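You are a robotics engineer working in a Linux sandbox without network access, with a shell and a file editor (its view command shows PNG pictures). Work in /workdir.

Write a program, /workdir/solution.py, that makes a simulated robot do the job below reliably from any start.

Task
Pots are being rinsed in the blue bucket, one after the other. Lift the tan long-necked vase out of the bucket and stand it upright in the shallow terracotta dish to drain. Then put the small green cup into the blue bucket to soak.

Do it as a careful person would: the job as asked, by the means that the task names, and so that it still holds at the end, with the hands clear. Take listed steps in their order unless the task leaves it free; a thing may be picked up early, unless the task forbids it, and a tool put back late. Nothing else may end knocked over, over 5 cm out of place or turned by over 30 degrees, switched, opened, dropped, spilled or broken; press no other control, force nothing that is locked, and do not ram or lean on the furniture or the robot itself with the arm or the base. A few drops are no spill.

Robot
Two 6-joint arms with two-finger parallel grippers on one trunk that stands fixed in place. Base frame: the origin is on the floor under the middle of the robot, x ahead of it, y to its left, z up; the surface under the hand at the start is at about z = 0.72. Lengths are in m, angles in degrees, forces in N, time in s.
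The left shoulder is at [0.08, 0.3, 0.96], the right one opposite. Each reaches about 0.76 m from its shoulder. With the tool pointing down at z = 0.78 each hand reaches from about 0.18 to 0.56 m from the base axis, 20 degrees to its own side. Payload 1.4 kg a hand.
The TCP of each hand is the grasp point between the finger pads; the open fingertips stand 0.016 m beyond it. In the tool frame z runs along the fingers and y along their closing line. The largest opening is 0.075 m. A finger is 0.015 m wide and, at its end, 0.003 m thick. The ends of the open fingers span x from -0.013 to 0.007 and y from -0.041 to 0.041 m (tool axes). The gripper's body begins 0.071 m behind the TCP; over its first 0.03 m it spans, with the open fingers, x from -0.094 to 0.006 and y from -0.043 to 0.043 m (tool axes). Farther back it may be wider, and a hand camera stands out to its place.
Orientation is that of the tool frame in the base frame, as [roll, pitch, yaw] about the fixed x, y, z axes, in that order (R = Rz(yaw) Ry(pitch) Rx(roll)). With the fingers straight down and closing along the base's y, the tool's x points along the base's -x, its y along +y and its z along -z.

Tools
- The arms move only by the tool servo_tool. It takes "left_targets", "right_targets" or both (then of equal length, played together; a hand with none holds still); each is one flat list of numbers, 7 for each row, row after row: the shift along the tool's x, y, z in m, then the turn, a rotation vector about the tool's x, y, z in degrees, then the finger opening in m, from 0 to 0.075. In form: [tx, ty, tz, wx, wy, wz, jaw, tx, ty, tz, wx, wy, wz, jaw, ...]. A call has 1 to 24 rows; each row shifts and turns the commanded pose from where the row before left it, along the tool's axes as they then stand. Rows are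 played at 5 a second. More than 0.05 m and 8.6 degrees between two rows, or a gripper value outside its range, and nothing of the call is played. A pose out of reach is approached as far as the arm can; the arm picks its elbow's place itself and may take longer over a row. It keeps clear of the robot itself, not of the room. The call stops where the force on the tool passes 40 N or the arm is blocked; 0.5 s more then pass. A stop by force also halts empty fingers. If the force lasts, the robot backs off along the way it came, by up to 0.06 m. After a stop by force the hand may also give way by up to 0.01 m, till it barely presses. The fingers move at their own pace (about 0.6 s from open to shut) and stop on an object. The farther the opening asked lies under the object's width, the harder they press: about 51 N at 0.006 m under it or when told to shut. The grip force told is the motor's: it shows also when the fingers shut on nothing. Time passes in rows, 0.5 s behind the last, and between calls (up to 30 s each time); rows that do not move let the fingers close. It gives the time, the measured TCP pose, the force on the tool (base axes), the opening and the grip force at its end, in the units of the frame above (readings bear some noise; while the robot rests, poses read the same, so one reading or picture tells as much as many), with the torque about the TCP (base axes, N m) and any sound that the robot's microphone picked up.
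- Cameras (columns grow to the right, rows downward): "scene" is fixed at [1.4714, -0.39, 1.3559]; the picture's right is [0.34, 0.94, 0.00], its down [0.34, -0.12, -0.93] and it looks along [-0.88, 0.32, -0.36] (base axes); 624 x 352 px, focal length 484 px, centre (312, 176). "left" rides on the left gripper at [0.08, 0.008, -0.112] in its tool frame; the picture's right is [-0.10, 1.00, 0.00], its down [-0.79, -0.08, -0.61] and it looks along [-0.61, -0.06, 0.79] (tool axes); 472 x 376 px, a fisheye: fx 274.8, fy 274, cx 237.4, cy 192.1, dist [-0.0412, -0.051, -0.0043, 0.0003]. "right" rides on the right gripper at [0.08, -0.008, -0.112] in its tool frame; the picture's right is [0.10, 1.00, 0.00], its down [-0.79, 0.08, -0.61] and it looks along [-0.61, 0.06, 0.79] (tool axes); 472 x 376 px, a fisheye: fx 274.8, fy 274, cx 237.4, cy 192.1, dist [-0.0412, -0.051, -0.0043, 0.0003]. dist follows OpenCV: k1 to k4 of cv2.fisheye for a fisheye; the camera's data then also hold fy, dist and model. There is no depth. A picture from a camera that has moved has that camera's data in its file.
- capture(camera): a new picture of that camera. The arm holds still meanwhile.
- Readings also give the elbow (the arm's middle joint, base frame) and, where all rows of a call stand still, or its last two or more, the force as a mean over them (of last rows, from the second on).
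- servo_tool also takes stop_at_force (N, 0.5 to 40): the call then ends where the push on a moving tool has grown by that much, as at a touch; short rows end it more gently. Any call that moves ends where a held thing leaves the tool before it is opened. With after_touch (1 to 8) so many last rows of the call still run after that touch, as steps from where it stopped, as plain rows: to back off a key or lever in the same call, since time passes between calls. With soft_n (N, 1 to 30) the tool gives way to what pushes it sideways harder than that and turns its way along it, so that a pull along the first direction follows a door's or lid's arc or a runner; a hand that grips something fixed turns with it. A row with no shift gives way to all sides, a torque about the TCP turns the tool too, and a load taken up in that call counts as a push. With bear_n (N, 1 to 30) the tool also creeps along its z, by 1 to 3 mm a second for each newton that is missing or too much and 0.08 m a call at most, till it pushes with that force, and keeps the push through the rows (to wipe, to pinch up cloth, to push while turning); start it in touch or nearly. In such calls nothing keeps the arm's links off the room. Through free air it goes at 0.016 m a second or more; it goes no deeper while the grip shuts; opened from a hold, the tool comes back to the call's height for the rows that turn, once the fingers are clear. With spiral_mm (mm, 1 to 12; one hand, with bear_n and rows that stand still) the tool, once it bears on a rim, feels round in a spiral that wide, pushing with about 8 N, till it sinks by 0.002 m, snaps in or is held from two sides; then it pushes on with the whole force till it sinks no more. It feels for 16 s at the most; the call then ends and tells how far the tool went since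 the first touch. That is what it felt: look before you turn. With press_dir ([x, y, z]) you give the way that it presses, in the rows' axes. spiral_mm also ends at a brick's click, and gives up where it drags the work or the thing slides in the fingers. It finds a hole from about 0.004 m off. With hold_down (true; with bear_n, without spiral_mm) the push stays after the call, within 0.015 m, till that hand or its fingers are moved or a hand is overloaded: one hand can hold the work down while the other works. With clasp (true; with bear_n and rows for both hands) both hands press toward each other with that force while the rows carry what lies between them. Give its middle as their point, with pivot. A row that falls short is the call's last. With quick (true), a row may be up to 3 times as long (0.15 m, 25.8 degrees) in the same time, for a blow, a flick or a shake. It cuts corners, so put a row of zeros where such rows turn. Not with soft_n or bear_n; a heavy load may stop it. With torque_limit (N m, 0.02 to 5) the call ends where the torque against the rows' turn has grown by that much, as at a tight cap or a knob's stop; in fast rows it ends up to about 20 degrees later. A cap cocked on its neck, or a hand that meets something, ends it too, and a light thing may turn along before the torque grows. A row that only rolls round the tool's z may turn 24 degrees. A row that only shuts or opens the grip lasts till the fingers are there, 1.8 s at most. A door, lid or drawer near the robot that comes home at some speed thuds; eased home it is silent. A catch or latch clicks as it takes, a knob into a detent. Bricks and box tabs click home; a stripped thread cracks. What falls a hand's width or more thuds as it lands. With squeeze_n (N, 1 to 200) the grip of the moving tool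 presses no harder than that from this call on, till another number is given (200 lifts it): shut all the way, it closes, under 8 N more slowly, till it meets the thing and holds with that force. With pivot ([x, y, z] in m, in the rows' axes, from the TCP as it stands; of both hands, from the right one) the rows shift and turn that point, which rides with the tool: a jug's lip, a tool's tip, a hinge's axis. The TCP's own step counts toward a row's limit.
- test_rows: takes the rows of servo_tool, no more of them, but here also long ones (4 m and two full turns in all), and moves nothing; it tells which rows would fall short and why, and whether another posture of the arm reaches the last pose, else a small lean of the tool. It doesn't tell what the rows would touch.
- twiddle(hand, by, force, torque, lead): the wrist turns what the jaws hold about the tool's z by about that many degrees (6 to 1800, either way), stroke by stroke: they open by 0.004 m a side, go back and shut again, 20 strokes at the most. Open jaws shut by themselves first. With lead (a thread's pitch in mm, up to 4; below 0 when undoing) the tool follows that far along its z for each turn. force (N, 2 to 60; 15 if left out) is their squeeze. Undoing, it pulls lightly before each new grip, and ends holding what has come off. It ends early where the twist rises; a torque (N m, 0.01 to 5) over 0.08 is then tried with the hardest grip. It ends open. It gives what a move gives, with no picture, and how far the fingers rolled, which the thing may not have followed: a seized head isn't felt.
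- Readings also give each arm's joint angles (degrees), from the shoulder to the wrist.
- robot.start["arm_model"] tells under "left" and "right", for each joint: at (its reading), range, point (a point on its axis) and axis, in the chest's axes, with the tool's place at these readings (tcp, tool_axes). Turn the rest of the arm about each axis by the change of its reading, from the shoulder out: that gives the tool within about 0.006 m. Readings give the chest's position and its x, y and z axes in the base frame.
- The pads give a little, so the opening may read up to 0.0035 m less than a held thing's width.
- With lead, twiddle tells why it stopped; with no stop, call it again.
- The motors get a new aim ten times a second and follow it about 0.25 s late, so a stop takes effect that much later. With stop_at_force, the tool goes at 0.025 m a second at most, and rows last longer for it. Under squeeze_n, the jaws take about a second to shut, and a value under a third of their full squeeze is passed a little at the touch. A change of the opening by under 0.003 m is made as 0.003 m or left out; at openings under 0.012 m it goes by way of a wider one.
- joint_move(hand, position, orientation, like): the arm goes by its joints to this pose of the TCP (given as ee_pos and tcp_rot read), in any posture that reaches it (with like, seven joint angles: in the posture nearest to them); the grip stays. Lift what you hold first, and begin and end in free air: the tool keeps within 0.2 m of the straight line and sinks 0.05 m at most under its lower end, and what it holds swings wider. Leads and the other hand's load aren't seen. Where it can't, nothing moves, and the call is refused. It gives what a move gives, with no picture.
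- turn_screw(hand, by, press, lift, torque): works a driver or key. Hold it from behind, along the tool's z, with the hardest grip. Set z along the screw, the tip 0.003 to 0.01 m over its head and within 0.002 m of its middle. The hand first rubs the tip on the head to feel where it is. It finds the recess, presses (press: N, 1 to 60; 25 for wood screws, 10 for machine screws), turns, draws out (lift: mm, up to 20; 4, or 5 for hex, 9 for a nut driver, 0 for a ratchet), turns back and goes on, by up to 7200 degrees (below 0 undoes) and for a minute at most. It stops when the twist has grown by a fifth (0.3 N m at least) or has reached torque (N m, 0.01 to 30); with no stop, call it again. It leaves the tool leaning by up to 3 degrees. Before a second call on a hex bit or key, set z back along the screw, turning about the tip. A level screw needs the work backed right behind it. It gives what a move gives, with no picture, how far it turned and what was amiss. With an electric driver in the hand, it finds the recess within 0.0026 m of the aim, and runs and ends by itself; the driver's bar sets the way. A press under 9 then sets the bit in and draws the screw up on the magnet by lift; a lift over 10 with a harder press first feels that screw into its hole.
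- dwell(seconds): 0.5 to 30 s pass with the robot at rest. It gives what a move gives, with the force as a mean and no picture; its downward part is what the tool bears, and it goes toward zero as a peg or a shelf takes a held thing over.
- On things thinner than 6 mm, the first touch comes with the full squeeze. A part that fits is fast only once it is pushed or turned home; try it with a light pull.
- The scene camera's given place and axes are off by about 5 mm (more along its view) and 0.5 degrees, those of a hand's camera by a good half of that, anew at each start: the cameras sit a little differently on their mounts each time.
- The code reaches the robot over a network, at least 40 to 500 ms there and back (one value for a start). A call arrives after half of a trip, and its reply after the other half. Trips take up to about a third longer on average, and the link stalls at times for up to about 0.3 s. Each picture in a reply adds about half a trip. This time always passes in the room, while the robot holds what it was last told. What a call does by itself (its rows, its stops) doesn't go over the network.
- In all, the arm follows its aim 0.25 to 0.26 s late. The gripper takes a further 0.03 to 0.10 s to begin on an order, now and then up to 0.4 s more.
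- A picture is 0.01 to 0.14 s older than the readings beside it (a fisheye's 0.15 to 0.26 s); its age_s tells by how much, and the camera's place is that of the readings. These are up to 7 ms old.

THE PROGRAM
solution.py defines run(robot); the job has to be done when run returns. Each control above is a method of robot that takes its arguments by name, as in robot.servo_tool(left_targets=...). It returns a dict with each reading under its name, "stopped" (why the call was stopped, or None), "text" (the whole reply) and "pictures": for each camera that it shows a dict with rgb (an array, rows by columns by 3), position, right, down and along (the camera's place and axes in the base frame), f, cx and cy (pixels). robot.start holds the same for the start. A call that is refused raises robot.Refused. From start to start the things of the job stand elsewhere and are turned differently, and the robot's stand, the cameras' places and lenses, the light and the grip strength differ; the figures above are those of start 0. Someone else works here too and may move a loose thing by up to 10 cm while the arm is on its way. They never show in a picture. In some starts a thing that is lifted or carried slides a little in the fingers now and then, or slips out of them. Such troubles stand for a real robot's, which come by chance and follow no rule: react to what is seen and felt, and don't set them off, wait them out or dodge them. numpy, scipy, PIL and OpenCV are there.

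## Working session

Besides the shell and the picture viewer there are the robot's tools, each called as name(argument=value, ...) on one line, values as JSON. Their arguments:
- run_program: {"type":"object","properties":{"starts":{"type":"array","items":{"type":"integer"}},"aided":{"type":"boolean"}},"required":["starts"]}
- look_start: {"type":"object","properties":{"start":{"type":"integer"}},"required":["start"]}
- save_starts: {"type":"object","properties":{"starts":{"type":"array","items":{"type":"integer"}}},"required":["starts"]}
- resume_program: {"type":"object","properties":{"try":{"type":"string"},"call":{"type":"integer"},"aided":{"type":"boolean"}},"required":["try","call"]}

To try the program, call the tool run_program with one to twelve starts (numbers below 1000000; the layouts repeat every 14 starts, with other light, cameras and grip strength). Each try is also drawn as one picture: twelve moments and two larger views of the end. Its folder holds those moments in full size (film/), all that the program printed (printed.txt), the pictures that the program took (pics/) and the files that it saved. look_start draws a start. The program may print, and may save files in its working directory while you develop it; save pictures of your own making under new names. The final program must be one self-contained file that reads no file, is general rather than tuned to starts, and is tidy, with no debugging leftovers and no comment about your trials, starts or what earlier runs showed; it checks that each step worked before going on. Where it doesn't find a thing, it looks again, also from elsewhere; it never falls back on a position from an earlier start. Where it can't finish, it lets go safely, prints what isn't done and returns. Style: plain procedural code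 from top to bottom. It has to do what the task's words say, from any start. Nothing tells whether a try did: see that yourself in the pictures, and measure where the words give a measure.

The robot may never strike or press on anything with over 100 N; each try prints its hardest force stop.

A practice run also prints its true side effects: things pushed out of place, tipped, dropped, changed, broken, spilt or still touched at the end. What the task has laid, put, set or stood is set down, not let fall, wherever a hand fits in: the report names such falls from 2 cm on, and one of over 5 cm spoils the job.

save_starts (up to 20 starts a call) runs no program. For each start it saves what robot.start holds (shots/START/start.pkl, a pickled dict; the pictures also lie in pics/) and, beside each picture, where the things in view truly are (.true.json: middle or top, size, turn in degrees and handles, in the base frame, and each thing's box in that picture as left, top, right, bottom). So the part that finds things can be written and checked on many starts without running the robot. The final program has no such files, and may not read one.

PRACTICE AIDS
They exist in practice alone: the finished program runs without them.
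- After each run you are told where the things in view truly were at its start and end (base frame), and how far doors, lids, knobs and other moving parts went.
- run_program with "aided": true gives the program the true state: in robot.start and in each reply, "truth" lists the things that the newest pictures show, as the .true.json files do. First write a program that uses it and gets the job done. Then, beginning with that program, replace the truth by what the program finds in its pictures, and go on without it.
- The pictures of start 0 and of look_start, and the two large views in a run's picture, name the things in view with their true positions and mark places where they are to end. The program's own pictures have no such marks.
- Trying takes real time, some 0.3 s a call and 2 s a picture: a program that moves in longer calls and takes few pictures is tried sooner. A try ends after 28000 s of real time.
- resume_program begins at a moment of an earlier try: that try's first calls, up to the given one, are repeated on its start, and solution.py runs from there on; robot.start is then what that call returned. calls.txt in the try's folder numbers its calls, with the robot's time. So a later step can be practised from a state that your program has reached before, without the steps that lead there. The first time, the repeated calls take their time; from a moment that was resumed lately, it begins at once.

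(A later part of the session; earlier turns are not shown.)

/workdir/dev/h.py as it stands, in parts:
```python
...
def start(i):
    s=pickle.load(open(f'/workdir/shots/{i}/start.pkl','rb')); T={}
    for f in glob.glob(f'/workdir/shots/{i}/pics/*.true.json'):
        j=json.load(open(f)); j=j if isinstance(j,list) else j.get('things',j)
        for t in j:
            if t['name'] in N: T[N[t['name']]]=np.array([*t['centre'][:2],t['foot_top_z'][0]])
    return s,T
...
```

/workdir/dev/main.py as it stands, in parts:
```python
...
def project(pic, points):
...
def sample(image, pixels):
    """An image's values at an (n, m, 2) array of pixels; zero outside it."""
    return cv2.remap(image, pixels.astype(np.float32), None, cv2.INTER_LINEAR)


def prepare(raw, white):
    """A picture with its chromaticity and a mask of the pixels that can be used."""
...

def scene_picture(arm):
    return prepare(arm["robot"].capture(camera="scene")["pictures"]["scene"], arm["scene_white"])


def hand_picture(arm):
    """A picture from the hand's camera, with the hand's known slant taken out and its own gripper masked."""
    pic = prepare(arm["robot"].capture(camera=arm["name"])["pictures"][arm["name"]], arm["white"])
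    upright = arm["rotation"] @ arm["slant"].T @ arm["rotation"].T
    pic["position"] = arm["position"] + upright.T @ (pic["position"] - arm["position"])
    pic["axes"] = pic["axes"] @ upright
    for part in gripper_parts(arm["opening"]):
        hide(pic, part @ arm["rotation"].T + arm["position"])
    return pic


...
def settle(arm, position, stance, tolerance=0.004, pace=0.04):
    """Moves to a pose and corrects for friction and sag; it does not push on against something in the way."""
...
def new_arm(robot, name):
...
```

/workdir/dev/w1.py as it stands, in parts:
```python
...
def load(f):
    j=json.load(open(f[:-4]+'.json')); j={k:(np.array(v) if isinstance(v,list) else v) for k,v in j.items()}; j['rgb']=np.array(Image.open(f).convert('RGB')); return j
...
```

```bash
cd /workdir && cat dev/main.py | sed -n 451,900p; cat dev/wrap.py; cat dev/c1.py
```

```text
    return arm["jaw"] == 0 and arm["opening"] > 0.02


def close_in(arm, foot, look, offset, stance, stages):
    """Brings the open fingers round a thing stage by stage, looking anew at each; gives its foot, or None.

    The offset leads from the thing's foot to the TCP's goal. A stage tells how far back from the goal and how far over
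    it the hand stops, and how much less it tilts there. Where the thing has gone, the hand backs off.
    """
    ahead, tilt, *roll = stance
    stops = [(offset - back * ahead + over * UP, (ahead, tilt - less, *roll)) for back, over, less in stages]
    travel(arm, foot + stops[0][0], stops[0][1])
    set_jaw(arm, OPEN)
    for stage, (stop, stop_stance) in enumerate(stops + [(offset, stance)] * 3):
        if stage > 0:
            settle(arm, foot + stop, stop_stance, 0.005 if stage < len(stops) else 0.003, 0.02)
        seen = look(foot)
        if seen is None or apart(seen, foot) > (0.07 if stage == 0 else 0.025):
            break
        foot = seen
        if np.linalg.norm(foot + offset - arm["position"]) < 0.005:
            return foot
    move(arm, at_height(arm["position"], foot[2] + stops[0][0][2]), arm["stance"], 0.02)
    return None


def grip(arm, thing, foot, axis):
    """Shuts the fingers on a thing, softly at first so as not to jolt it; tells whether it is held."""
    arm["jaw"] = 0
    for squeeze in (3, 200):
        play(arm, [[0] * 6] * 4, squeeze_n=squeeze)
    if not holds(arm):
        let_go(arm)
        return False
    arm["held"], arm["hang"] = thing, arm["rotation"].T @ np.column_stack([foot - arm["position"], axis])
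    arm["source"] = arm["position"] - held_length(arm) * UP, held_length(arm), arm["stance"]
    return True


def held_pose(arm):
    """The foot and the axis of the held thing."""
    foot, axis = (arm["rotation"] @ arm["hang"]).T
    return arm["position"] + foot, axis


def held_length(arm):
    """How far the held thing reaches under the TCP."""
    return arm["position"][2] - surface(arm["held"], *held_pose(arm))[..., 2].min()


def climb(arm, z, sound=lambda: True):
    """Rises straight up in short steps, so that sag and friction do not take the hand aside, while all is sound."""
    start = arm["position"]
    for _ in range(40):
        height = arm["position"][2]
        if height > z - 0.004:
            return True
        under_way = height > start[2] + 0.012
        ran = move(arm, at_height(start, min(z, height + (0.025 if under_way else 0.008))), arm["stance"], 0.015)
        if not ran or (under_way and not sound()):
            break
    return False


def lift(arm, watch, most_slide):
    """Lifts the held thing higher than the bucket's rim, watching it; stops where it slides too far or is lost."""
    ground, length, _ = arm["source"]

    def sound():
        if holds(arm):
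            watch(arm)
        return holds(arm) and held_length(arm) < length + most_slide

    return all(climb(arm, ground[2] + CARRY + held_length(arm), sound) for _ in range(2))


def lower(arm, position, stance):
    """Lowers the hand toward a position until it is borne from below; gives how far above that was, or None."""
    for _ in range(45):
        height = arm["position"][2]
        if not holds(arm):
            break
        step = np.clip(0.6 * (height - position[2] - 0.01), 0.005, 0.025)
        move(arm, at_height(position, height - step), stance, 0.015)
        if height - arm["position"][2] < 0.4 * step and arm["aim"][0][2] < arm["position"][2] - 0.004:
            return arm["position"][2] - position[2]
    return None


def let_go(arm):
    """Opens the fingers, which hold nothing or a thing that stands, and takes them off it upward."""
    set_jaw(arm, OPEN)
    move(arm, arm["position"] + 0.09 * UP - 0.04 * arm["stance"][0], arm["stance"], 0.02)


def put_back(arm):
    """Sets the held thing down where it was taken from."""
    ground, _, stance = arm["source"]
    if apart(ground, arm["position"]) > 0.025:
        high = ground + (CARRY + held_length(arm)) * UP
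        climb(arm, high[2])
        settle(arm, high, stance, pace=0.02)
    lower(arm, ground + held_length(arm) * UP, stance)
    let_go(arm)


# ---------------------------------------------------------------- the vase

def grasp_vase(arm, vase, axis, stance, height):
    """Takes the vase, which is to lie along an axis, by its neck at a height; tells whether it is held."""
    def look(foot):
        pic = hand_picture(arm)
        neck = find(pic, NECK, foot, 0.04, axis) or find_vase(pic, foot)
        if neck is None or angle_between(neck["axis"], axis) > MOST_LEAN:
            return None
        return neck["foot"] + NECK_MIDDLE * (neck["axis"] - axis)

    foot = vase["foot"] + NECK_MIDDLE * (vase["axis"] - axis)
    foot = close_in(arm, foot, look, NECK_MIDDLE * axis, stance, [(0.09, 0.085, 15), (0.05, 0.02, 0)])
    if foot is None:
        return False
    # Farther down the bucket hides the neck, and only narrowed fingers keep off its rim.
    set_jaw(arm, 0.06)
    settle(arm, foot + height * axis, stance, 0.003, 0.02)
    return grip(arm, VASE, foot, axis)


def right_vase(arm, vase, swerve):
    """Takes a vase that leans in the bucket, turns it upright about its belly and lets it stand."""
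    ahead = outward(arm, vase["foot"], swerve)
    tilt = round((angle_between(vase["axis"], ahead) + 20) / 2)
    if grasp_vase(arm, vase, vase["axis"], (ahead, tilt, roll_across(vase["axis"], ahead, tilt)), NECK_MIDDLE):
        foot, axis = held_pose(arm)
        belly, upright = foot + BELLY * axis, turn_between(axis, UP)
        along = upright @ arm["rotation"][:, 2]
        stance = unit(at_height(along, 0)), round(angle_between(along, -UP))
        settle(arm, belly + upright @ (arm["position"] - belly), stance, pace=0.01)
        let_go(arm)


def watch_vase(arm):
    """Measures anew at what height the vase is held, for it may slide; an unclear picture changes nothing."""
    pic = hand_picture(arm)
    like, usable = likeness(pic, VASE), pic["usable"] * (likeness(pic, BUCKET) < 0.5)
    foot, axis = held_pose(arm)
    gripped = foot + ((arm["position"] - foot) @ axis) * axis
    aside = np.outer(np.linspace(-0.004, 0.004, 5), arm["rotation"][:, 1])

    def match(height):
        points, normals = contour(UPPER_VASE, gripped - height * axis, axis, pic["position"])
        inner, outer = (project(pic, aside[:, None] + points + side * 0.003 * normals) for side in (-1, 1))
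        in_view = sample(usable, inner) * sample(usable, outer)
        return np.sum(in_view * (sample(like, inner) - sample(like, outer) - 0.5), 1).max()

    heights = np.arange(VASE_GRIP - 0.015, VASE_GRIP + 0.066, 0.002)
    matches = np.array([match(height) for height in heights])
    height = heights[matches.argmax()]
    if matches.max() > matches[np.abs(heights - height) > 0.011].max() + 8:
        arm["hang"][:, 0] = (gripped - height * axis - arm["position"]) @ arm["rotation"]


def stand_vase(arm, dish, dish_in_scene):
    """Carries the lifted vase over the dish, following it if it is moved, and lowers it; tells whether it stands."""
    ground, _, (_, tilt) = arm["source"]
    floor = ground[2] + DISH["floor"] - BUCKET["floor"]
    for over in (CARRY, 0.065):
        for _ in range(3):
            settle(arm, at_height(dish, floor + over + held_length(arm)), (outward(arm, dish), tilt), 0.008, 0.02)
            if not holds(arm):
                return False
            watch_vase(arm)
            pic = scene_picture(arm)
            hide(pic, surface(VASE, *held_pose(arm), girth=1.4))
            seen = dish_in_scene and find(pic, DISH, dish_in_scene["foot"])
            if not seen or apart(seen["foot"], dish_in_scene["foot"]) < 0.015:
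                break
            dish, dish_in_scene = dish + seen["foot"] - dish_in_scene["foot"], seen
    short = lower(arm, at_height(dish, floor + held_length(arm)), (outward(arm, dish), tilt))
    return short is not None and short < 0.015


def vase_in_dish(arm, place):
    """Looks whether the vase stands upright on the floor of the dish at a place."""
    pic = view(arm, place)
    neck = find(pic, NECK, at_height(place, TABLE + DISH["floor"]), 0.05)
    if neck is None:
        return False
    hide(pic, surface(VASE, neck["foot"], neck["axis"]))
    dish = find(pic, DISH, at_height(place, TABLE))
    if dish is None:
        return False
    aside = np.cross(neck["foot"] + NECK_MIDDLE * neck["axis"] - dish["foot"], dish["axis"])
    return np.linalg.norm(aside) < 0.035 and angle_between(neck["axis"], dish["axis"]) < MOST_LEAN


def drain_vase(arm):
    """Lifts the vase out of the bucket and stands it in the dish; tells whether it stands there."""
    for swerve in SWERVES:
        dish, vase = locate(arm, lambda pic: find(pic, DISH)), locate(arm, find_vase)
        if dish is None or vase is None:
            return False
        dish = find(view(arm, dish["foot"], swerve), DISH, at_height(dish["foot"], TABLE))
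        if dish is None:
            continue
        dish = level_by(arm, dish)
        dish_in_scene = find(scene_picture(arm), DISH, at_height(dish, TABLE), 0.07)
        vase = find_vase(view(arm, vase["foot"], swerve, 0.1), at_height(vase["foot"], TABLE))
        if vase is None:
            continue
        if angle_between(vase["axis"], UP) > MOST_LEAN:
            right_vase(arm, vase, swerve)
            continue
        # The tilt has to stay the same all the way, for the vase to stay upright.
        ahead = outward(arm, vase["foot"], swerve)
        tilt = max(tilt_to_reach(arm, at_height(place, TABLE + 0.38), facing, VASE_TILT)
                   for place, facing in ((vase["foot"], ahead), (dish, outward(arm, dish))))
        if not grasp_vase(arm, vase, UP, (ahead, tilt), VASE_GRIP):
            continue
        lifted = lift(arm, watch_vase, 0.025)
        if not (lifted and stand_vase(arm, dish, dish_in_scene)) and holds(arm):
            put_back(arm)
            continue
        place = arm["position"]
        let_go(arm)
        if lifted and vase_in_dish(arm, place):
            return True
    return False


# ---------------------------------------------------------------- the cup

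def hand_points(rotation):
    """Points all through the open hand with its camera, from the TCP, in base axes."""
    return np.vstack([*gripper_parts(OPEN), CAMERA]) @ rotation.T


def standing_grip(arm, foot, ahead):
    """Offset, stance and stages for taking the standing cup near its rim."""
    offset = CUP_GRIP * UP - CUP_AHEAD * ahead
    stance = ahead, tilt_to_reach(arm, foot + offset, ahead, CUP_TILT)
    return offset, stance, [(0.07, 0.135, 10), (0.015, 0.045, 0)]


def lying_grip(arm, foot, axis, ahead):
    """Offset, stance and stages for taking the lying cup across its girth, with the fingertips just off the table."""
    offset, tilt = CUP_HEIGHT / 2 * axis, LYING_TILT
    for _ in range(3):
        roll = roll_across(axis, ahead, tilt)
        tilt = tilt_to_reach(arm, foot + offset, ahead, LYING_TILT, roll)
    rotation = attitude(ahead, tilt, roll)
    over = max(0.006, -hand_points(rotation)[:, 2].min() - 0.022)
    # Taken toward its far end, it will hang low and in the middle of the bucket.
    offset = offset - 0.007 * np.sign(axis @ rotation[:, 0]) * axis + over * UP
    stages = [(way * np.sin(np.radians(tilt)), way * np.cos(np.radians(tilt)), 0) for way in (0.15, 0.055)]
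    return offset, (ahead, tilt, roll), stages


def grasp_cup(arm, cup, bucket, swerve):
    """Takes the cup, standing or lying, from a side where the hand keeps off the bucket; tells whether it is held."""
    overview = view(arm, cup, swerve)
    found, beside = find_cup(overview), find(overview, BUCKET, bucket)
    if found is None:
        return False
    standing = found["axis"][2] > 0.7
    cup, axis = (level_by(arm, found), UP) if standing else (found["foot"], unit(at_height(found["axis"], 0)))
    if beside:
        bucket = cup + beside["foot"] - found["foot"]

    def look(foot):
        pic = hand_picture(arm)
        seen = find(pic, CUP, foot, 0.03, axis)
        if seen is None or seen["edge"] < 0.55 or angle_between(seen["axis"], axis) > 15:
            return None
        return level_by(arm, seen) if standing else seen["foot"] + CUP_HEIGHT / 2 * (seen["axis"] - axis)

    def approach(degrees):
        ahead = outward(arm, cup, degrees)
        return standing_grip(arm, cup, ahead) if standing else lying_grip(arm, cup, axis, ahead)

    def merit(degrees):
        """How well the hand keeps off the bucket when it faces so far aside; a deep grip and a steep view are best."""
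        offset, stance, stages = approach(degrees)
        way = np.linspace(0 * UP, stages[0][1] * UP - stages[0][0] * stance[0], 6)
        hand = (hand_points(attitude(*stance))[:, None] + cup + offset + way).reshape(-1, 3)
        gap = np.maximum(np.linalg.norm((hand - bucket)[:, :2], axis=1) - RIM_RADIUS, hand[:, 2] - TABLE - RIM_HEIGHT)
        view_tilt = tilt_to_reach(arm, cup + offset + way[-1], stance[0], CUP_TILT, *stance[2:])
        return min(gap.min(), 0.02) - 0.0002 * abs(degrees - swerve) - 0.001 * view_tilt - offset[2]

    foot = close_in(arm, cup, look, *approach(max(range(-60, 61, 10), key=merit)))
    return foot is not None and grip(arm, CUP, foot, axis)


def watch_cup(arm):
    """Measures anew how the held cup hangs, for it may slide; gives the picture, with the cup masked."""
    pic = hand_picture(arm)
    foot, axis = held_pose(arm)
    like = likeness(pic, CUP)
    seen = best_fit(fit(pic, like, CUP, foot - slide * UP, axis) for slide in (0, 0.012, 0.024))
    if seen:
        arm["hang"] = arm["rotation"].T @ np.column_stack([seen["foot"] - arm["position"], seen["axis"]])
    hide(pic, surface(CUP, *held_pose(arm), girth=1.1))
    return pic


def enter_bucket(arm, bucket):
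    """Brings the held cup into the bucket's mouth stage by stage, looking anew at each; gives the bucket, or None."""
    stages = [(0.06, 0.04), (0.0, 0.025), (0.0, -0.035)]
    stage = 0
    for _ in range(10):
        back, over = stages[stage]
        ahead = outward(arm, bucket)
        position = bucket + (IN_BUCKET - back) * ahead + (RIM_HEIGHT + over + max(held_length(arm), CUP_GRIP)) * UP
        if stage == 0:
            climb(arm, min(position[2], arm["position"][2] + 0.08))
        settle(arm, position, (ahead, CUP_TILT), 0.008, 0.03)
        seen = holds(arm) and find(watch_cup(arm), BUCKET, bucket)
        if not seen:
            return None
        # The held cup lies midway between the fingers: what it seems to lie aside is the camera's error.
        seen = level_by(arm, seen) - (arm["hang"][1] @ [1, CUP_HEIGHT / 2]) * arm["rotation"][:, 1]
        moved, bucket = apart(seen, bucket), seen
        if moved > (0.04, 0.02, 0.02)[stage]:
            stage = 0
        elif stage == len(stages) - 1:
            return bucket
        else:
            stage += 1
    return None


def sink_cup(arm, bucket):
    """Sets the held cup down in the bucket and takes the hand out; it keeps the cup where it gets no depth."""
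    for most_short in (0.015, 0.015, 0.035):
        bucket = enter_bucket(arm, bucket)
        if bucket is None:
            break
        ahead = outward(arm, bucket)
        place = bucket + IN_BUCKET * ahead + (BUCKET["floor"] + max(held_length(arm), CUP_GRIP)) * UP
        short = lower(arm, place, (ahead, CUP_TILT))
        if short is not None and short < most_short:
            set_jaw(arm, arm["opening"] + 0.006)
        climb(arm, bucket[2] + RIM_HEIGHT + 0.04)
        if not holds(arm):
            break


def cup_in_bucket(arm, place):
    """Looks into the bucket at a place for the cup's colour; rolled aside, the camera looks down more steeply."""
    for back, roll in ((0.05, 70), (0.02, 70), (0.03, -70)):
        pic = view(arm, place, 0, back, roll)
        bucket = find(pic, BUCKET, at_height(place, TABLE))
        if bucket:
            inside = project(pic, surface(BUCKET, bucket["foot"], bucket["axis"], girth=0.45)[:10])
            if sample(likeness(pic, CUP) * pic["usable"], inside).mean() > 0.05:
                return True
    return False


def soak_cup(arm):
    """Puts the cup into the bucket; tells whether it is seen there."""
    for swerve in SWERVES:
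        bucket = locate(arm, lambda pic: find(pic, BUCKET))
        if bucket is None:
            return False
        bucket, cup = bucket["foot"], locate(arm, find_cup)
        if cup is None or apart(cup["foot"], bucket) < RIM_RADIUS:
            return cup_in_bucket(arm, bucket)
        if grasp_cup(arm, cup["foot"], bucket, swerve) and lift(arm, watch_cup, 0.011):
            sink_cup(arm, bucket)
            if not holds(arm) and cup_in_bucket(arm, bucket):
                return True
        if holds(arm):
            put_back(arm)
        park(arm)
    return False


# ---------------------------------------------------------------- the job

def new_arm(robot, name):
    start = robot.start
    model = start["arm_model"][name]
    base, shoulder, _, elbow, wrist = np.array(model["point"][:5])
    arm = {"robot": robot, "name": name, "jaw": OPEN, "slant": np.eye(3), "stance": (np.array([1.0, 0.0, 0.0]), 0),
           "base": at_height(base, shoulder[2]) + start["chest position"], "shoulder_out": apart(shoulder, base),
           "length": np.linalg.norm(elbow - shoulder) + np.linalg.norm(wrist - elbow),
           "wrist": np.array(model["tool_axes"]) @ (wrist - model["tcp"])}
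    take_readings(arm, start)
    arm["aim"] = arm["position"], arm["rotation"]
    pic = prepare(start["pictures"][name], 0)
    for part in gripper_parts(arm["opening"]):
        hide(pic, part @ arm["rotation"].T + arm["position"])
    arm["white"] = table_colour(pic)
    arm["scene_white"] = table_colour(prepare(start["pictures"]["scene"], 0))
    return arm


def run(robot):
    left, right = new_arm(robot, "left"), new_arm(robot, "right")
    drained = drain_vase(left)
    park(left)
    if not drained:
        print("Not done: the vase is not standing in the dish, and the cup is not in the bucket.")
        return
    soaked = soak_cup(right)
    park(right)
    print("Done." if soaked else "Not done: the vase stands in the dish, but the cup is not seen in the bucket.")


# ======== development logging (not part of the final program) ========
import pickle as _pk, sys as _sys, traceback as _tb
_LOG=[]; _OUT=[]; _CUR={'pic':None,'T':{}}
_N={'long-necked vase':'vase','small slop tub':'tub','terracotta dish':'dish','green cup':'cup'}
def _chain():
    f=_sys._getframe(2); n=[]
    while f and f.f_code.co_name!='run':
        if not f.f_code.co_name.startswith(('_','<')) and f.f_code.co_name not in ('play','command','move','g','drain_vase','soak_cup','hand_picture','scene_picture','sound','look'): n.append(f.f_code.co_name)
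        f=f.f_back
    return '/'.join(n[::-1])
def _tr(r):
    s=''
    for t in r.get('truth') or []:
        n=_N.get(t['name'])
        if n:
            v=(tuple(t['centre']),t['tilt'],t['foot_top_z'][0])
            if _CUR['T'].get(n)!=v: s+=' %s(%.3f %.3f z%.3f t%d)'%(n,*v[0][:2],v[2],v[1])
            _CUR['T'][n]=v
    return s
class _Proxy:
    def __init__(s,r): s.r=r; s.start=r.start; s.Refused=r.Refused; s.n=0; _OUT.append('start'+_tr(r.start))
    def servo_tool(s,**k):
        r=s.r.servo_tool(**k); s.n+=1
        h='left' if 'left_targets' in k else 'right'
        arm=_sys._getframe(1).f_locals.get('arm')
        p=np.array(r[h+'_ee_pos']); b=(arm['aim'][0]-p)*1000 if arm else p*0
        ex=[l for l in r['text'].split('\n') if ':' not in l or not l.startswith(('left','right','t:','chest'))]
        _OUT.append('%3d %5.1f %-44s %s %.3f %.3f %.3f lag %3.0f %3.0f %3.0f o%.4f Fz%.0f%s%s%s'%(s.n,r['t'],_chain(),h[0],*p,*b,r[h+'_opening'],r[h+'_wrist_force'][2],_tr(r),' STOP '+str(r['stopped']) if r['stopped'] else '',' TEXT '+str(ex) if ex else ''))
        return r
    def capture(s,**k):
        r=s.r.capture(**k); s.n+=1; _CUR['n']=s.n; _CUR['cam']=k['camera']
        _OUT.append('%3d       %-44s capture %s%s'%(s.n,_chain(),k['camera'],_tr(r)))
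        return r
    def __getattr__(s,a):
        def f(**k):
            r=getattr(s.r,a)(**k); s.n+=1; _OUT.append('%3d %s %s'%(s.n,a,r['text'][:300] if a=='test_rows' else '')); return r
        return f
def _name(thing):
    return next((k for k,v in globals().items() if v is thing and k.isupper()),'?')
def _wrap(fn):
    def g(pic,thing,*a,**k):
        top=not _CUR.get('in'); _CUR['in']=True
        try: r=fn(pic,thing,*a,**k)
        finally:
            if top: _CUR['in']=False
        if top:
            n=_name(thing); t=_CUR['T'].get({'BUCKET':'tub','NECK':'vase','BELLY':'vase'}.get(n,n.lower()))
            H=thing['outline'][-1][1]
            if r: _OUT.append('            %s %s: %s err %s ax %s e%.2f f%.2f d%.1f'%(fn.__name__,n,r['foot'].round(3),((r['foot']+r['axis']*H/2-t[0])*1000).round() if t else '',np.degrees(r['axis'][:2]).round(1) if r['axis'][2]>0.7 else 'LYING'+str(r['axis'].round(2)),r['edge'],r['fill'],r['doubt']*1000))
            else: _OUT.append('            %s %s: NONE'%(fn.__name__,n))
            _LOG.append(dict(n=_CUR.get('n'),cam=_CUR.get('cam'),fn=fn.__name__,thing=n,args=(a,k),res=r,truth=dict(_CUR['T']),chain=_chain(),
                pic={x:(y.astype(np.uint8) if x in('rgb','usable') else y) for x,y in pic.items() if x!='chroma'},white=_CUR.get('white')))
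        return r
    return g
find=_wrap(find)
_fc=find_cup
def _find_cup(pic,thing): return _fc(pic)
_find_cup.__name__='find_cup'
_fcw=_wrap(_find_cup)
def find_cup(pic): return _fcw(pic,CUP)
def _ret(fn):
    def _g(*a,**k):
        r=fn(*a,**k)
        _OUT.append('         => %s %s'%(fn.__name__,np.round(r,3) if isinstance(r,(np.ndarray,float)) else (r['foot'].round(3),r['axis'].round(2)) if isinstance(r,dict) else r))
        return r
    return _g
for _n in ('close_in','grip','lift','lower','stand_vase','vase_in_dish','cup_in_bucket','enter_bucket','locate','drain_vase','soak_cup','level_by','find_neck_in','find_vase'):
    if _n in globals(): globals()[_n]=_ret(globals()[_n])
_wg=watch_cup; _wv=watch_vase; _bf=best_fit
def best_fit(fits):
    fits=list(fits); r=_bf(fits); _CUR['fits']=fits; _CUR['best']=r
    return r
def watch_vase(arm):
    h=arm['hang'].copy(); _wv(arm)
    _OUT.append('            grip VASE len %.4f %s'%(held_length(arm),'NOFIT?' if (h==arm['hang']).all() else ''))
def watch_cup(arm):
    thing=CUP; pic=_wg(arm); b=_CUR['best']; f,a=held_pose(arm)
    _OUT.append('            grip %s len %.4f ax %s %s'%(_name(thing),held_length(arm),np.degrees(a[:2]).round(1),'e%.2f f%.2f d%.1f'%(b['edge'],b['fill'],b['doubt']*1000) if b else 'NOFIT '+str([(round(x['edge'],2),round(x['fill'],2)) for x in _CUR['fits'] if x])))
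    return pic
_prep=prepare
def prepare(raw,white):
    _CUR['white']=white
    return _prep(raw,white)
_run=run
def run(robot):
    try: _run(_Proxy(robot))
    except Exception:
        _OUT.append(_tb.format_exc()); print(_tb.format_exc()[-600:])
    open('trace.txt','w').write('\n'.join(_OUT)+'\n'); _pk.dump(_LOG,open('log.pkl','wb'))
import sys,pickle,os
args=sys.argv[1:]; sys.argv=sys.argv[:1]
exec(open('/workdir/dev/w1.py').read())
def pose2(raw,name):
    sg=1 if name=='left' else -1
    M=np.array([[-0.10*sg,1,0],[-0.79,-0.08*sg,-0.61],[-0.61,-0.06*sg,0.79]]); u,_,v=np.linalg.svd(M); M=u@v
    R=np.array([raw['right'],raw['down'],raw['along']]).T@M
    return raw['position']-R@[0.08,0.008*sg,-0.112],R
def mirror(pic,p,R,show=False):
    step=0.00025
    ys,zs=np.meshgrid(np.arange(-340,341)*step,np.arange(-0.04,0.014,0.001))
    flat=sample(np.log(pic['rgb'].sum(-1)+20),project(pic,np.stack([np.full_like(ys,0.004),ys,zs],-1)@R.T+p))
    slope=np.clip(flat[:,4:]-flat[:,:-4],-0.3,0.3)*(np.abs(ys[:,2:-2])>0.027)
    sh=np.arange(-80,81)
    sc=np.array([-np.sum(slope*np.roll(slope[:,::-1],k,1)) for k in sh])
    k=sc.argmax(); far=np.abs(sh-sh[k])>16
    return sh[k]*step/2,sc[k],sc[far].max(),flat
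if __name__=='__main__':
  T=[];E=[]
  for d in sorted(sum([glob.glob('/workdir/runs/'+a) for a in args],[])):
    row=[]
    for name,key,thing in (('left','watch_vase',NECK),('right','watch_cup',CUP)):
        fs=sorted(glob.glob(d+'/pics/*%s.png'%name)); caps=[l for l in open(d+'/trace.txt') if 'capture '+name in l]
        raw=load(fs[0]); p,R=pose2(raw,name); pic=prepare(raw,0)
        dl,a,b,flat=mirror(pic,p,R); T.append(flat)
        for part in gripper_parts(OPEN): hide(pic,part@R.T+p)
        white=table_colour(pic); got=[]
        for f in [f for f,l in zip(fs[1:],caps) if key in l][1:7:2]:
            raw=load(f); p,R=pose2(raw,name); pic=prepare(raw,white)
            for part in gripper_parts(0.036 if name=='left' else 0.048): hide(pic,part@R.T+p)
            h=0.18 if name=='left' else 0.055
            s=find(pic,thing,p-h*UP,0.015)
            if s: got.append((s['foot']+((p-s['foot'])@s['axis'])*s['axis']-p)@R[:,1])
        t=np.median(got) if got else np.nan
        row.append('%s %5.1f true %5.1f (%3.0f/%3.0f)'%(name[0],dl*1000,t*1000,a,b)); E.append((name=='left',dl*1000,t*1000))
    print(d.split('/')[-1],' | '.join(row),flush=True)
  E=np.array(E)
  for k in (1,0):
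    m=(E[:,0]==k)&np.isfinite(E[:,2]); print(k,m.sum(),'true sd',E[m,2].std().round(2),'resid mean/sd/max',(E[m,1]-E[m,2]).mean().round(2),(E[m,1]-E[m,2]).std().round(2),np.abs(E[m,1]-E[m,2]).max().round(2))
  Image.fromarray(np.clip((np.vstack([np.hstack(T[i:i+2]) for i in range(0,min(len(T),16),2)])-3.5)*80,0,255).astype(np.uint8)).resize((1362,864)).save('/workdir/dev/z.png')
```

```bash
cd /workdir && python3 - <<'E'
s=open('dev/main.py').read()
s=s.replace('''def scene_picture(arm):
''','''def midline(pic, arm):
    """How far aside the hand's camera shows the middle between the open fingers, which are mirror images about it."""
    step = 0.00025
    ys, zs = np.meshgrid(np.arange(-340, 341) * step, np.arange(-0.04, 0.014, 0.001))
    plane = np.stack([np.full_like(ys, 0.004), ys, zs], -1) @ arm["rotation"].T + arm["position"]
    flat = sample(np.log(pic["rgb"].sum(-1) + 20), project(pic, plane))
    slope = np.clip(flat[:, 4:] - flat[:, :-4], -0.3, 0.3) * (np.abs(ys[:, 2:-2]) > 0.027)
    return step / 2 * min(range(-48, 49), key=lambda shift: np.sum(slope * np.roll(slope[:, ::-1], shift, 1)))


def scene_picture(arm):
''')
s=s.replace('''    """A picture from the hand's camera, with the hand's known slant taken out and its own gripper masked."""''','''    """A picture from the hand's camera, with its known errors of place taken out and its own gripper masked."""''')
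s=s.replace('''    pic["axes"] = pic["axes"] @ upright
''','''    pic["position"] -= arm["midline"] * arm["rotation"][:, 1]
    pic["axes"] = pic["axes"] @ upright
''')
s=s.replace('''    pic = prepare(start["pictures"][name], 0)
    for part''','''    pic = prepare(start["pictures"][name], 0)
    arm["midline"] = midline(pic, arm)
    for part''')
s=s.replace('''    settle(arm, foot + height * axis, stance, 0.003, 0.02)''','''    settle(arm, foot + height * axis, stance, 0.0015, 0.02)''')
open('dev/main.py','w').write(s)
E
cat > dev/c2.py <<'E'
import pickle,glob,sys
exec(open('/workdir/dev/main.py').read())
class R: pass
for f in sorted(glob.glob('/workdir/shots/*/start.pkl'))[:30]:
    r=R(); r.start=pickle.load(open(f,'rb'))
    print(f.split('/')[-2],[round(new_arm(r,n)['midline']*1000,1) for n in ('left','right')],end='; ')
E
python3 dev/c2.py; cat dev/main.py dev/wrap.py > solution.py; cat dev/tr
```

```text
0 [-1.1, 1.1]; 1 [1.8, 2.9]; 10 [-1.6, -1.6]; 11 [-2.8, -1.4]; 12 [2.0, -0.1]; 13 [2.1, -0.4]; 14 [-1.9, 2.0]; 15 [-3.4, 1.6]; 16 [2.8, -0.6]; 17 [-0.2, -0.4]; 18 [-0.5, -0.1]; 19 [-1.0, 2.6]; 2 [1.8, -0.2]; 3 [-0.9, 1.1]; 4 [-2.1, 1.1]; 5 [-3.8, -0.6]; 6 [2.0, 0.2]; 7 [-0.8, 1.4]; 8 [3.8, -2.0]; 9 [0.2, 0.5]; #!/bin/sh
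sed 's/  */ /g' /workdir/runs/$1/trace.txt | grep -v -E "capture (left|right|scene)$" | cut -c1-${2:-140}
```

run_program(starts=[55,54,57,46])

```text
start 55: the program ran to its end; ended at 186 s after 138 calls; force stops 0; side effects: none; picture: runs/046_start55/film.png
truly, at the start (base frame, m): long-necked vase middle [0.5, -0.01, 0.829], turned -90.0 degrees; terracotta dish middle [0.595, 0.199, 0.74], turned -97.0 degrees; green cup middle [0.618, -0.117, 0.751], turned -3.0 degrees; small slop tub middle [0.5, -0.008, 0.795], turned -90.0 degrees; wooden rib middle [0.483, -0.427, 0.723], turned -90.0 degrees; wooden modeling stick middle [0.645, -0.418, 0.724], turned -85.0 degrees; rubber kidney rib middle [0.679, -0.26, 0.723], turned -110.0 degrees; water pail middle [0.728, 0.358, 0.907], turned -90.0 degrees; throwing sponge middle [0.68, -0.04, 0.732]; banding wheel head middle [0.78, -0.448, 0.796], turned to -0.0 degrees (shut 0.0, open 360.0); wheel speed knob middle [0.722, 0.565, 0.836], turned to 0.0 degrees (shut 0.0, open 200.0); banding wheel middle [0.78, -0.448, 0.749], turned -90.0 degrees
truly, at the end (base frame, m): long-necked vase middle [0.592, 0.2, 0.831], turned -65.0 degrees; terracotta dish middle [0.595, 0.199, 0.74], turned -97.0 degrees; small slop tub middle [0.503, -0.009, 0.795], turned -91.0 degrees; wooden rib middle [0.483, -0.427, 0.723], turned -90.0 degrees; water pail middle [0.728, 0.358, 0.907], turned -90.0 degrees
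truly, parts that move: banding wheel head turns from 0 (shut) to 360 (open) degrees: -0 at the start, -0 to -0 on the way, -0 at the end; wheel speed knob turns from 0 (shut) to 200 (open) degrees: 0 at the start, 0 to 0 on the way, 0 at the end
Done.

start 54: the program ran to its end; ended at 212 s after 148 calls; force stops 0; side effects: none; picture: runs/046_start54/film.png
truly, at the start (base frame, m): long-necked vase middle [0.5, 0.02, 0.829], turned -90.0 degrees; terracotta dish middle [0.519, 0.24, 0.74], turned -163.0 degrees; green cup middle [0.609, -0.227, 0.751], turned 95.0 degrees; small slop tub middle [0.5, 0.022, 0.795], turned -90.0 degrees; wooden rib middle [0.483, -0.397, 0.723], turned -90.0 degrees; wooden modeling stick middle [0.645, -0.388, 0.724], turned -85.0 degrees; rubber kidney rib middle [0.679, -0.23, 0.723], turned -110.0 degrees; water pail middle [0.728, 0.358, 0.907], turned -90.0 degrees; banding wheel head middle [0.78, -0.418, 0.796], turned to -0.0 degrees (shut 0.0, open 360.0); throwing sponge middle [0.68, -0.04, 0.732]; wheel speed knob middle [0.722, 0.565, 0.836], turned to 0.0 degrees (shut 0.0, open 200.0); banding wheel middle [0.78, -0.418, 0.749], turned -90.0 degrees
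truly, at the end (base frame, m): long-necked vase middle [0.52, 0.24, 0.831], turned -55.0 degrees; terracotta dish middle [0.519, 0.24, 0.74], turned -163.0 degrees; green cup middle [0.506, 0.031, 0.755], turned 129.0 degrees; small slop tub middle [0.5, 0.027, 0.795], turned -90.0 degrees; wooden rib middle [0.483, -0.397, 0.723], turned -90.0 degrees; water pail middle [0.728, 0.358, 0.907], turned -90.0 degrees
truly, parts that move: banding wheel head turns from 0 (shut) to 360 (open) degrees: -0 at the start, -0 to -0 on the way, -0 at the end; wheel speed knob turns from 0 (shut) to 200 (open) degrees: 0 at the start, 0 to 0 on the way, 0 at the end; mister trigger turns from 0 (shut) to 20 (open) degrees: -0 at the start, -0 to -0 on the way, -0 at the end
Done.

start 57: the program ran to its end; ended at 190 s after 137 calls; force stops 0; side effects: none; picture: runs/046_start57/film.png
truly, at the start (base frame, m): long-necked vase middle [0.45, -0.001, 0.829], turned -90.0 degrees; terracotta dish middle [0.416, 0.343, 0.74], turned -22.0 degrees; green cup middle [0.641, -0.112, 0.751], turned -72.0 degrees; small slop tub middle [0.45, 0.001, 0.795], turned -90.0 degrees; wooden rib middle [0.433, -0.418, 0.723], turned -90.0 degrees; wooden modeling stick middle [0.595, -0.409, 0.724], turned -85.0 degrees; rubber kidney rib middle [0.629, -0.251, 0.723], turned -110.0 degrees; water pail middle [0.678, 0.358, 0.907], turned -90.0 degrees; banding wheel head middle [0.73, -0.439, 0.796], turned to -0.0 degrees (shut 0.0, open 360.0); throwing sponge middle [0.63, -0.04, 0.732]; wheel speed knob middle [0.672, 0.565, 0.836], turned to 0.0 degrees (shut 0.0, open 200.0); banding wheel middle [0.73, -0.439, 0.749], turned -90.0 degrees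; small porcelain lump middle [0.75, 0.101, 0.75]; wheel direction switch middle [0.653, 0.647, 0.828], turned to 14.0 degrees (shut 14.0, open -14.0)
truly, at the end (base frame, m): long-necked vase middle [0.41, 0.349, 0.831], turned -41.0 degrees; terracotta dish middle [0.416, 0.343, 0.74], turned -22.0 degrees; small slop tub middle [0.452, 0.003, 0.795], turned -89.0 degrees; wooden rib middle [0.433, -0.418, 0.723], turned -90.0 degrees; water pail middle [0.678, 0.358, 0.907], turned -90.0 degrees; wooden modeling stick middle [0.595, -0.409, 0.724], turned -85.0 degrees
truly, parts that move: banding wheel head turns from 0 (shut) to 360 (open) degrees: -0 at the start, -0 to -0 on the way, -0 at the end; wheel speed knob turns from 0 (shut) to 200 (open) degrees: 0 at the start, 0 to 0 on the way, 0 at the end; wheel direction switch turns from 14 (shut) to -14 (open) degrees: 14 at the start, 14 to 14 on the way, 14 at the end; wheel power switch turns from 14 (shut) to -14 (open) degrees: 14 at the start, 14 to 14 on the way, 14 at the end
Done.

start 46: the program ran to its end; ended at 177 s after 135 calls; force stops 0; side effects: none; picture: runs/046_start46/film.png
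truly, at the start (base frame, m): long-necked vase middle [0.55, 0.01, 0.829], turned -90.0 degrees; terracotta dish middle [0.491, 0.226, 0.74], turned -75.0 degrees; green cup middle [0.689, -0.122, 0.751], turned 138.0 degrees; small slop tub middle [0.55, 0.012, 0.795], turned -90.0 degrees; wooden rib middle [0.533, -0.407, 0.723], turned -90.0 degrees; wooden modeling stick middle [0.695, -0.398, 0.724], turned -85.0 degrees; rubber kidney rib middle [0.729, -0.24, 0.723], turned -110.0 degrees; water pail middle [0.778, 0.358, 0.907], turned -90.0 degrees; throwing sponge middle [0.73, -0.04, 0.732]
truly, at the end (base frame, m): long-necked vase middle [0.498, 0.234, 0.831], turned -69.0 degrees; terracotta dish middle [0.491, 0.226, 0.74], turned -75.0 degrees; small slop tub middle [0.557, 0.016, 0.795], turned -92.0 degrees; wooden rib middle [0.533, -0.407, 0.723], turned -90.0 degrees
truly, parts that move: wheel speed knob turns from 0 (shut) to 200 (open) degrees: 0 at the start, 0 to 0 on the way, 0 at the end; banding wheel head turns from 0 (shut) to 360 (open) degrees: -0 at the start, -0 to -0 on the way, -0 at the end
Done.
```

```bash
cd /workdir && for r in 046_start55 046_start54 046_start57 046_start46; do echo == $r; grep -E "=> (grip|lift|lower|stand_vase|close_in|cup_in|vase_in|enter)|grip VASE|STOP" runs/$r/trace.txt | sed 's/  */ /g; s/grip VASE len//; s/=> //' | tr '\n' ';' | cut -c1-900; echo; done; dev/tr 046_start54 | head -90
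```

```text
== 046_start55
 close_in [ 0.504 -0.009 0.724]; grip True;  0.1540 NOFIT?;  0.1524 ;  0.1521 ;  0.1542 ;  0.1563 ;  0.1563 ;  0.1543 ; lift True;  0.1502 ;  0.1522 ; lower -0.0; stand_vase True; vase_in_dish True; close_in [ 0.618 -0.119 0.719]; grip True; lift True; enter_bucket [ 0.498 -0.013 0.719]; lower 0.001; cup_in_bucket True;

== 046_start54
 close_in [0.493 0.015 0.735]; grip True;  0.1544 NOFIT?;  0.1562 ;  0.1542 ;  0.1562 ;  0.1561 ;  0.1560 ;  0.1560 ; lift True;  0.1603 ;  0.1602 ; lower 0.003; stand_vase True; vase_in_dish True; close_in None; close_in [ 0.589 -0.148 0.713]; grip True; lift True; enter_bucket [0.502 0.021 0.714]; lower 0.011; cup_in_bucket True;

== 046_start57
 close_in [ 0.455 -0.003 0.721]; grip True;  0.1550 NOFIT?;  0.1526 ;  0.1561 ;  0.1562 ;  0.1561 ;  0.1560 ;  0.1541 ;  0.1562 ; lift True;  0.1561 ;  0.1561 ; lower -0.003; stand_vase True; vase_in_dish True; close_in [ 0.638 -0.114 0.722]; grip True; lift True; enter_bucket [ 0.444 -0.003 0.72 ]; lower 0.003; cup_in_bucket True;

== 046_start46
 close_in [0.54 0.007 0.734]; grip True;  0.1537 NOFIT?;  0.1535 NOFIT?;  0.1541 ;  0.1541 ;  0.1541 ;  0.1522 ;  0.1542 ; lift True;  0.1542 ;  0.1522 ; lower -0.0; stand_vase True; vase_in_dish True; close_in [ 0.696 -0.115 0.726]; grip True; lift True; enter_bucket [0.557 0.018 0.725]; lower 0.008; cup_in_bucket True;

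start
 find DISH: [0.524 0.242 0.72 ] err ax [ 0. -0.] e0.65 f1.00 d3.7
 => locate (array([0.524, 0.242, 0.72 ]), array([ 0., -0., 1.]))
 find BUCKET: [0.506 0.026 0.721] err ax [-0. 0.] e0.71 f0.86 d3.4
 find NECK: [0.52 0.032 0.725] err ax [-9. -4.5] e0.89 f0.98 d5.5
 find NECK: [0.51 0.032 0.725] err ax [-4.8 -4.3] e0.89 f0.98 d5.5
 find NECK: [0.533 0.031 0.727] err ax [-17.3 -4.7] e0.92 f0.95 d5.6
 => find_neck_in (array([0.519, 0.03 , 0.723]), array([-0.22, -0.08, 0.97]))
 => find_vase (array([0.519, 0.03 , 0.723]), array([-0.22, -0.08, 0.97]))
 => locate (array([0.519, 0.03 , 0.723]), array([-0.22, -0.08, 0.97]))
 3 6.5 view/travel l 0.398 0.304 0.999 lag 1 -1 1 o0.0750 Fz-3
 4 8.6 view/travel/settle l 0.396 0.259 1.000 lag -0 -1 2 o0.0750 Fz2
 find DISH: [0.527 0.234 0.735] err ax [-2.8 0.7] e1.00 f1.00 d3.4
 => level_by [0.514 0.238 0.729]
 find DISH: [0.525 0.242 0.72 ] err ax [ 0. -0.] e0.65 f1.00 d3.7
 7 12.2 view/travel/settle l 0.431 0.083 1.003 lag 1 -3 -1 o0.0750 Fz-3
 find BUCKET: [0.491 0.018 0.73 ] err ax [ 0.8 -0.1] e0.77 f0.61 d1.9
 find NECK: [0.493 0.016 0.736] err ax [-0.5 -0.1] e1.00 f0.99 d4.8
 find NECK: [0.48 0.027 0.737] err ax [ 3.3 -3.3] e0.99 f0.99 d5.2
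 find NECK: [0.488 0.023 0.737] err ax [ 0.7 -2. ] e0.99 f0.99 d4.9
 => find_neck_in (array([0.492, 0.018, 0.736]), array([ 0. , -0.02, 1. ]))
 => find_vase (array([0.492, 0.018, 0.736]), array([ 0. , -0.02, 1. ]))
 9 16.8 grasp_vase/close_in/travel/settle l 0.418 0.062 0.998 lag -1 -0 3 o0.0750 Fz0
 find NECK: [0.493 0.015 0.736] err ax [-0.3 -0.5] e1.00 f0.99 d5.0
 11 19.8 grasp_vase/close_in/settle l 0.450 0.042 0.945 lag -1 -0 -6 o0.0750 Fz1
 12 20.9 grasp_vase/close_in/settle l 0.449 0.042 0.933 lag 1 -1 -2 o0.0750 Fz0
 find NECK: [0.488 0.018 0.736] err ax [ 0.4 -0.3] e0.86 f0.99 d4.4
 14 23.2 grasp_vase/close_in/settle l 0.487 0.019 0.913 lag 3 -3 0 o0.0750 Fz2
 15 24.3 grasp_vase/close_in/settle l 0.489 0.015 0.917 lag 3 -1 -1 o0.0750 Fz2
 find NECK: [0.496 0.015 0.735] err ax [-0.8 0. ] e0.97 f1.00 d2.1
 => close_in [0.493 0.015 0.735]
 17 27.6 grasp_vase/set_jaw l 0.490 0.016 0.917 lag 2 -1 -1 o0.0600 Fz2
 18 29.1 grasp_vase/settle l 0.496 0.013 0.895 lag -0 1 -6 o0.0600 Fz3
 19 30.3 grasp_vase/settle l 0.494 0.014 0.892 lag -1 2 -7 o0.0600 Fz2
 20 31.4 grasp_vase/settle l 0.493 0.015 0.890 lag -1 2 -6 o0.0600 Fz1
 21 34.3 grasp_vase/grip l 0.493 0.015 0.889 lag -0 2 -6 o0.0389 Fz2
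 22 35.9 grasp_vase/grip l 0.493 0.015 0.889 lag -0 2 -6 o0.0382 Fz1
 => grip True
 23 37.0 lift/climb l 0.493 0.015 0.889 lag -0 2 2 o0.0382 Fz-1
 24 38.1 lift/climb l 0.490 0.016 0.890 lag 2 0 9 o0.0382 Fz-3
 25 39.2 lift/climb l 0.491 0.017 0.893 lag 4 -2 14 o0.0382 Fz-5
 26 40.4 lift/climb l 0.490 0.017 0.895 lag 7 -4 20 o0.0382 Fz-4
 27 41.5 lift/climb l 0.491 0.017 0.898 lag 9 -5 25 o0.0382 Fz-4
 28 42.7 lift/climb l 0.490 0.016 0.901 lag 11 -7 31 o0.0382 Fz-4
 29 43.9 lift/climb l 0.490 0.017 0.903 lag 13 -8 37 o0.0382 Fz-4
 30 45.4 lift/climb l 0.491 0.016 0.919 lag 15 -10 46 o0.0375 Fz-7
 grip VASE len 0.1544 NOFIT?
 32 47.6 lift/climb l 0.492 0.015 0.943 lag 14 -9 48 o0.0375 Fz-7
 grip VASE len 0.1562 
 34 49.8 lift/climb l 0.493 0.014 0.967 lag 13 -8 48 o0.0375 Fz-7
 grip VASE len 0.1542 
 36 51.9 lift/climb l 0.494 0.014 0.992 lag 12 -7 49 o0.0375 Fz-6
 grip VASE len 0.1562 
 38 53.9 lift/climb l 0.495 0.014 1.016 lag 10 -6 49 o0.0375 Fz-7
 grip VASE len 0.1561 
 40 56.0 lift/climb l 0.494 0.014 1.040 lag 9 -5 50 o0.0375 Fz-5
 grip VASE len 0.1560 
 42 58.0 lift/climb l 0.495 0.013 1.065 lag 6 -4 50 o0.0375 Fz-6
 grip VASE len 0.1560 
 44 59.7 lift/climb l 0.495 0.014 1.071 lag 7 -5 51 o0.0375 Fz-7
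 => lift True
 45 64.2 stand_vase/settle l 0.515 0.236 1.087 lag 7 0 38 o0.0361 Fz-2
 46 65.4 stand_vase/settle l 0.511 0.237 1.074 lag 10 1 39 o0.0361 Fz-1
 grip VASE len 0.1603 
 find DISH: [0.525 0.242 0.721] err ax [ 0. -0.] e0.69 f1.00 d3.7
 49 69.2 stand_vase/settle l 0.508 0.240 0.974 lag 15 -1 29 o0.0361 Fz-2
 50 70.3 stand_vase/settle l 0.510 0.238 0.956 lag 19 -2 37 o0.0361 Fz-4
 51 71.4 stand_vase/settle l 0.515 0.237 0.964 lag 17 -2 37 o0.0361 Fz-6
 grip VASE len 0.1602 
 find DISH: [0.526 0.241 0.721] err ax [ 0. -0.] e0.71 f1.00 d3.6
 54 74.2 stand_vase/lower l 0.516 0.237 0.946 lag 15 -1 29 o0.0361 Fz-2
 55 75.7 stand_vase/lower l 0.514 0.238 0.924 lag 15 -2 29 o0.0361 Fz-2
 56 76.8 stand_vase/lower l 0.513 0.238 0.915 lag 16 -2 28 o0.0354 Fz-1
 57 78.0 stand_vase/lower l 0.514 0.237 0.910 lag 16 -2 28 o0.0354 Fz-1
 58 79.1 stand_vase/lower l 0.514 0.237 0.906 lag 16 -1 27 o0.0354 Fz-2
 59 80.2 stand_vase/lower l 0.515 0.237 0.904 lag 14 -1 25 o0.0354 Fz-0
 60 81.3 stand_vase/lower l 0.516 0.237 0.903 lag 13 -1 20 o0.0354 Fz0
 61 82.5 stand_vase/lower l 0.517 0.238 0.903 lag 10 -1 15 o0.0354 Fz-0
 62 83.6 stand_vase/lower l 0.517 0.238 0.903 lag 8 -1 10 o0.0354 Fz0
 63 84.7 stand_vase/lower l 0.516 0.237 0.902 lag 6 -1 5 o0.0354 Fz-1
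 64 85.8 stand_vase/lower l 0.516 0.237 0.902 lag 3 -0 0 o0.0354 Fz2
 65 87.0 stand_vase/lower l 0.516 0.237 0.902 lag 1 0 -4 o0.0354 Fz2
 => lower 0.003
 => stand_vase True
 66 89.7 let_go/set_jaw l 0.517 0.237 0.902 lag 0 -0 -5 o0.0750 Fz-0
 67 92.3 let_go l 0.476 0.243 0.981 lag 1 -0 7 o0.0750 Fz-3
 68 94.6 vase_in_dish/view/travel/settle l 0.392 0.254 1.004 lag 1 0 0 o0.0750 Fz-3
 find NECK: [0.508 0.239 0.737] err ax [-0.5 0.4] e1.00 f0.99 d5.9
 find DISH: [0.514 0.237 0.729] err ax [-0.9 0.4] e1.04 f1.00 d3.6
 => vase_in_dish True
```

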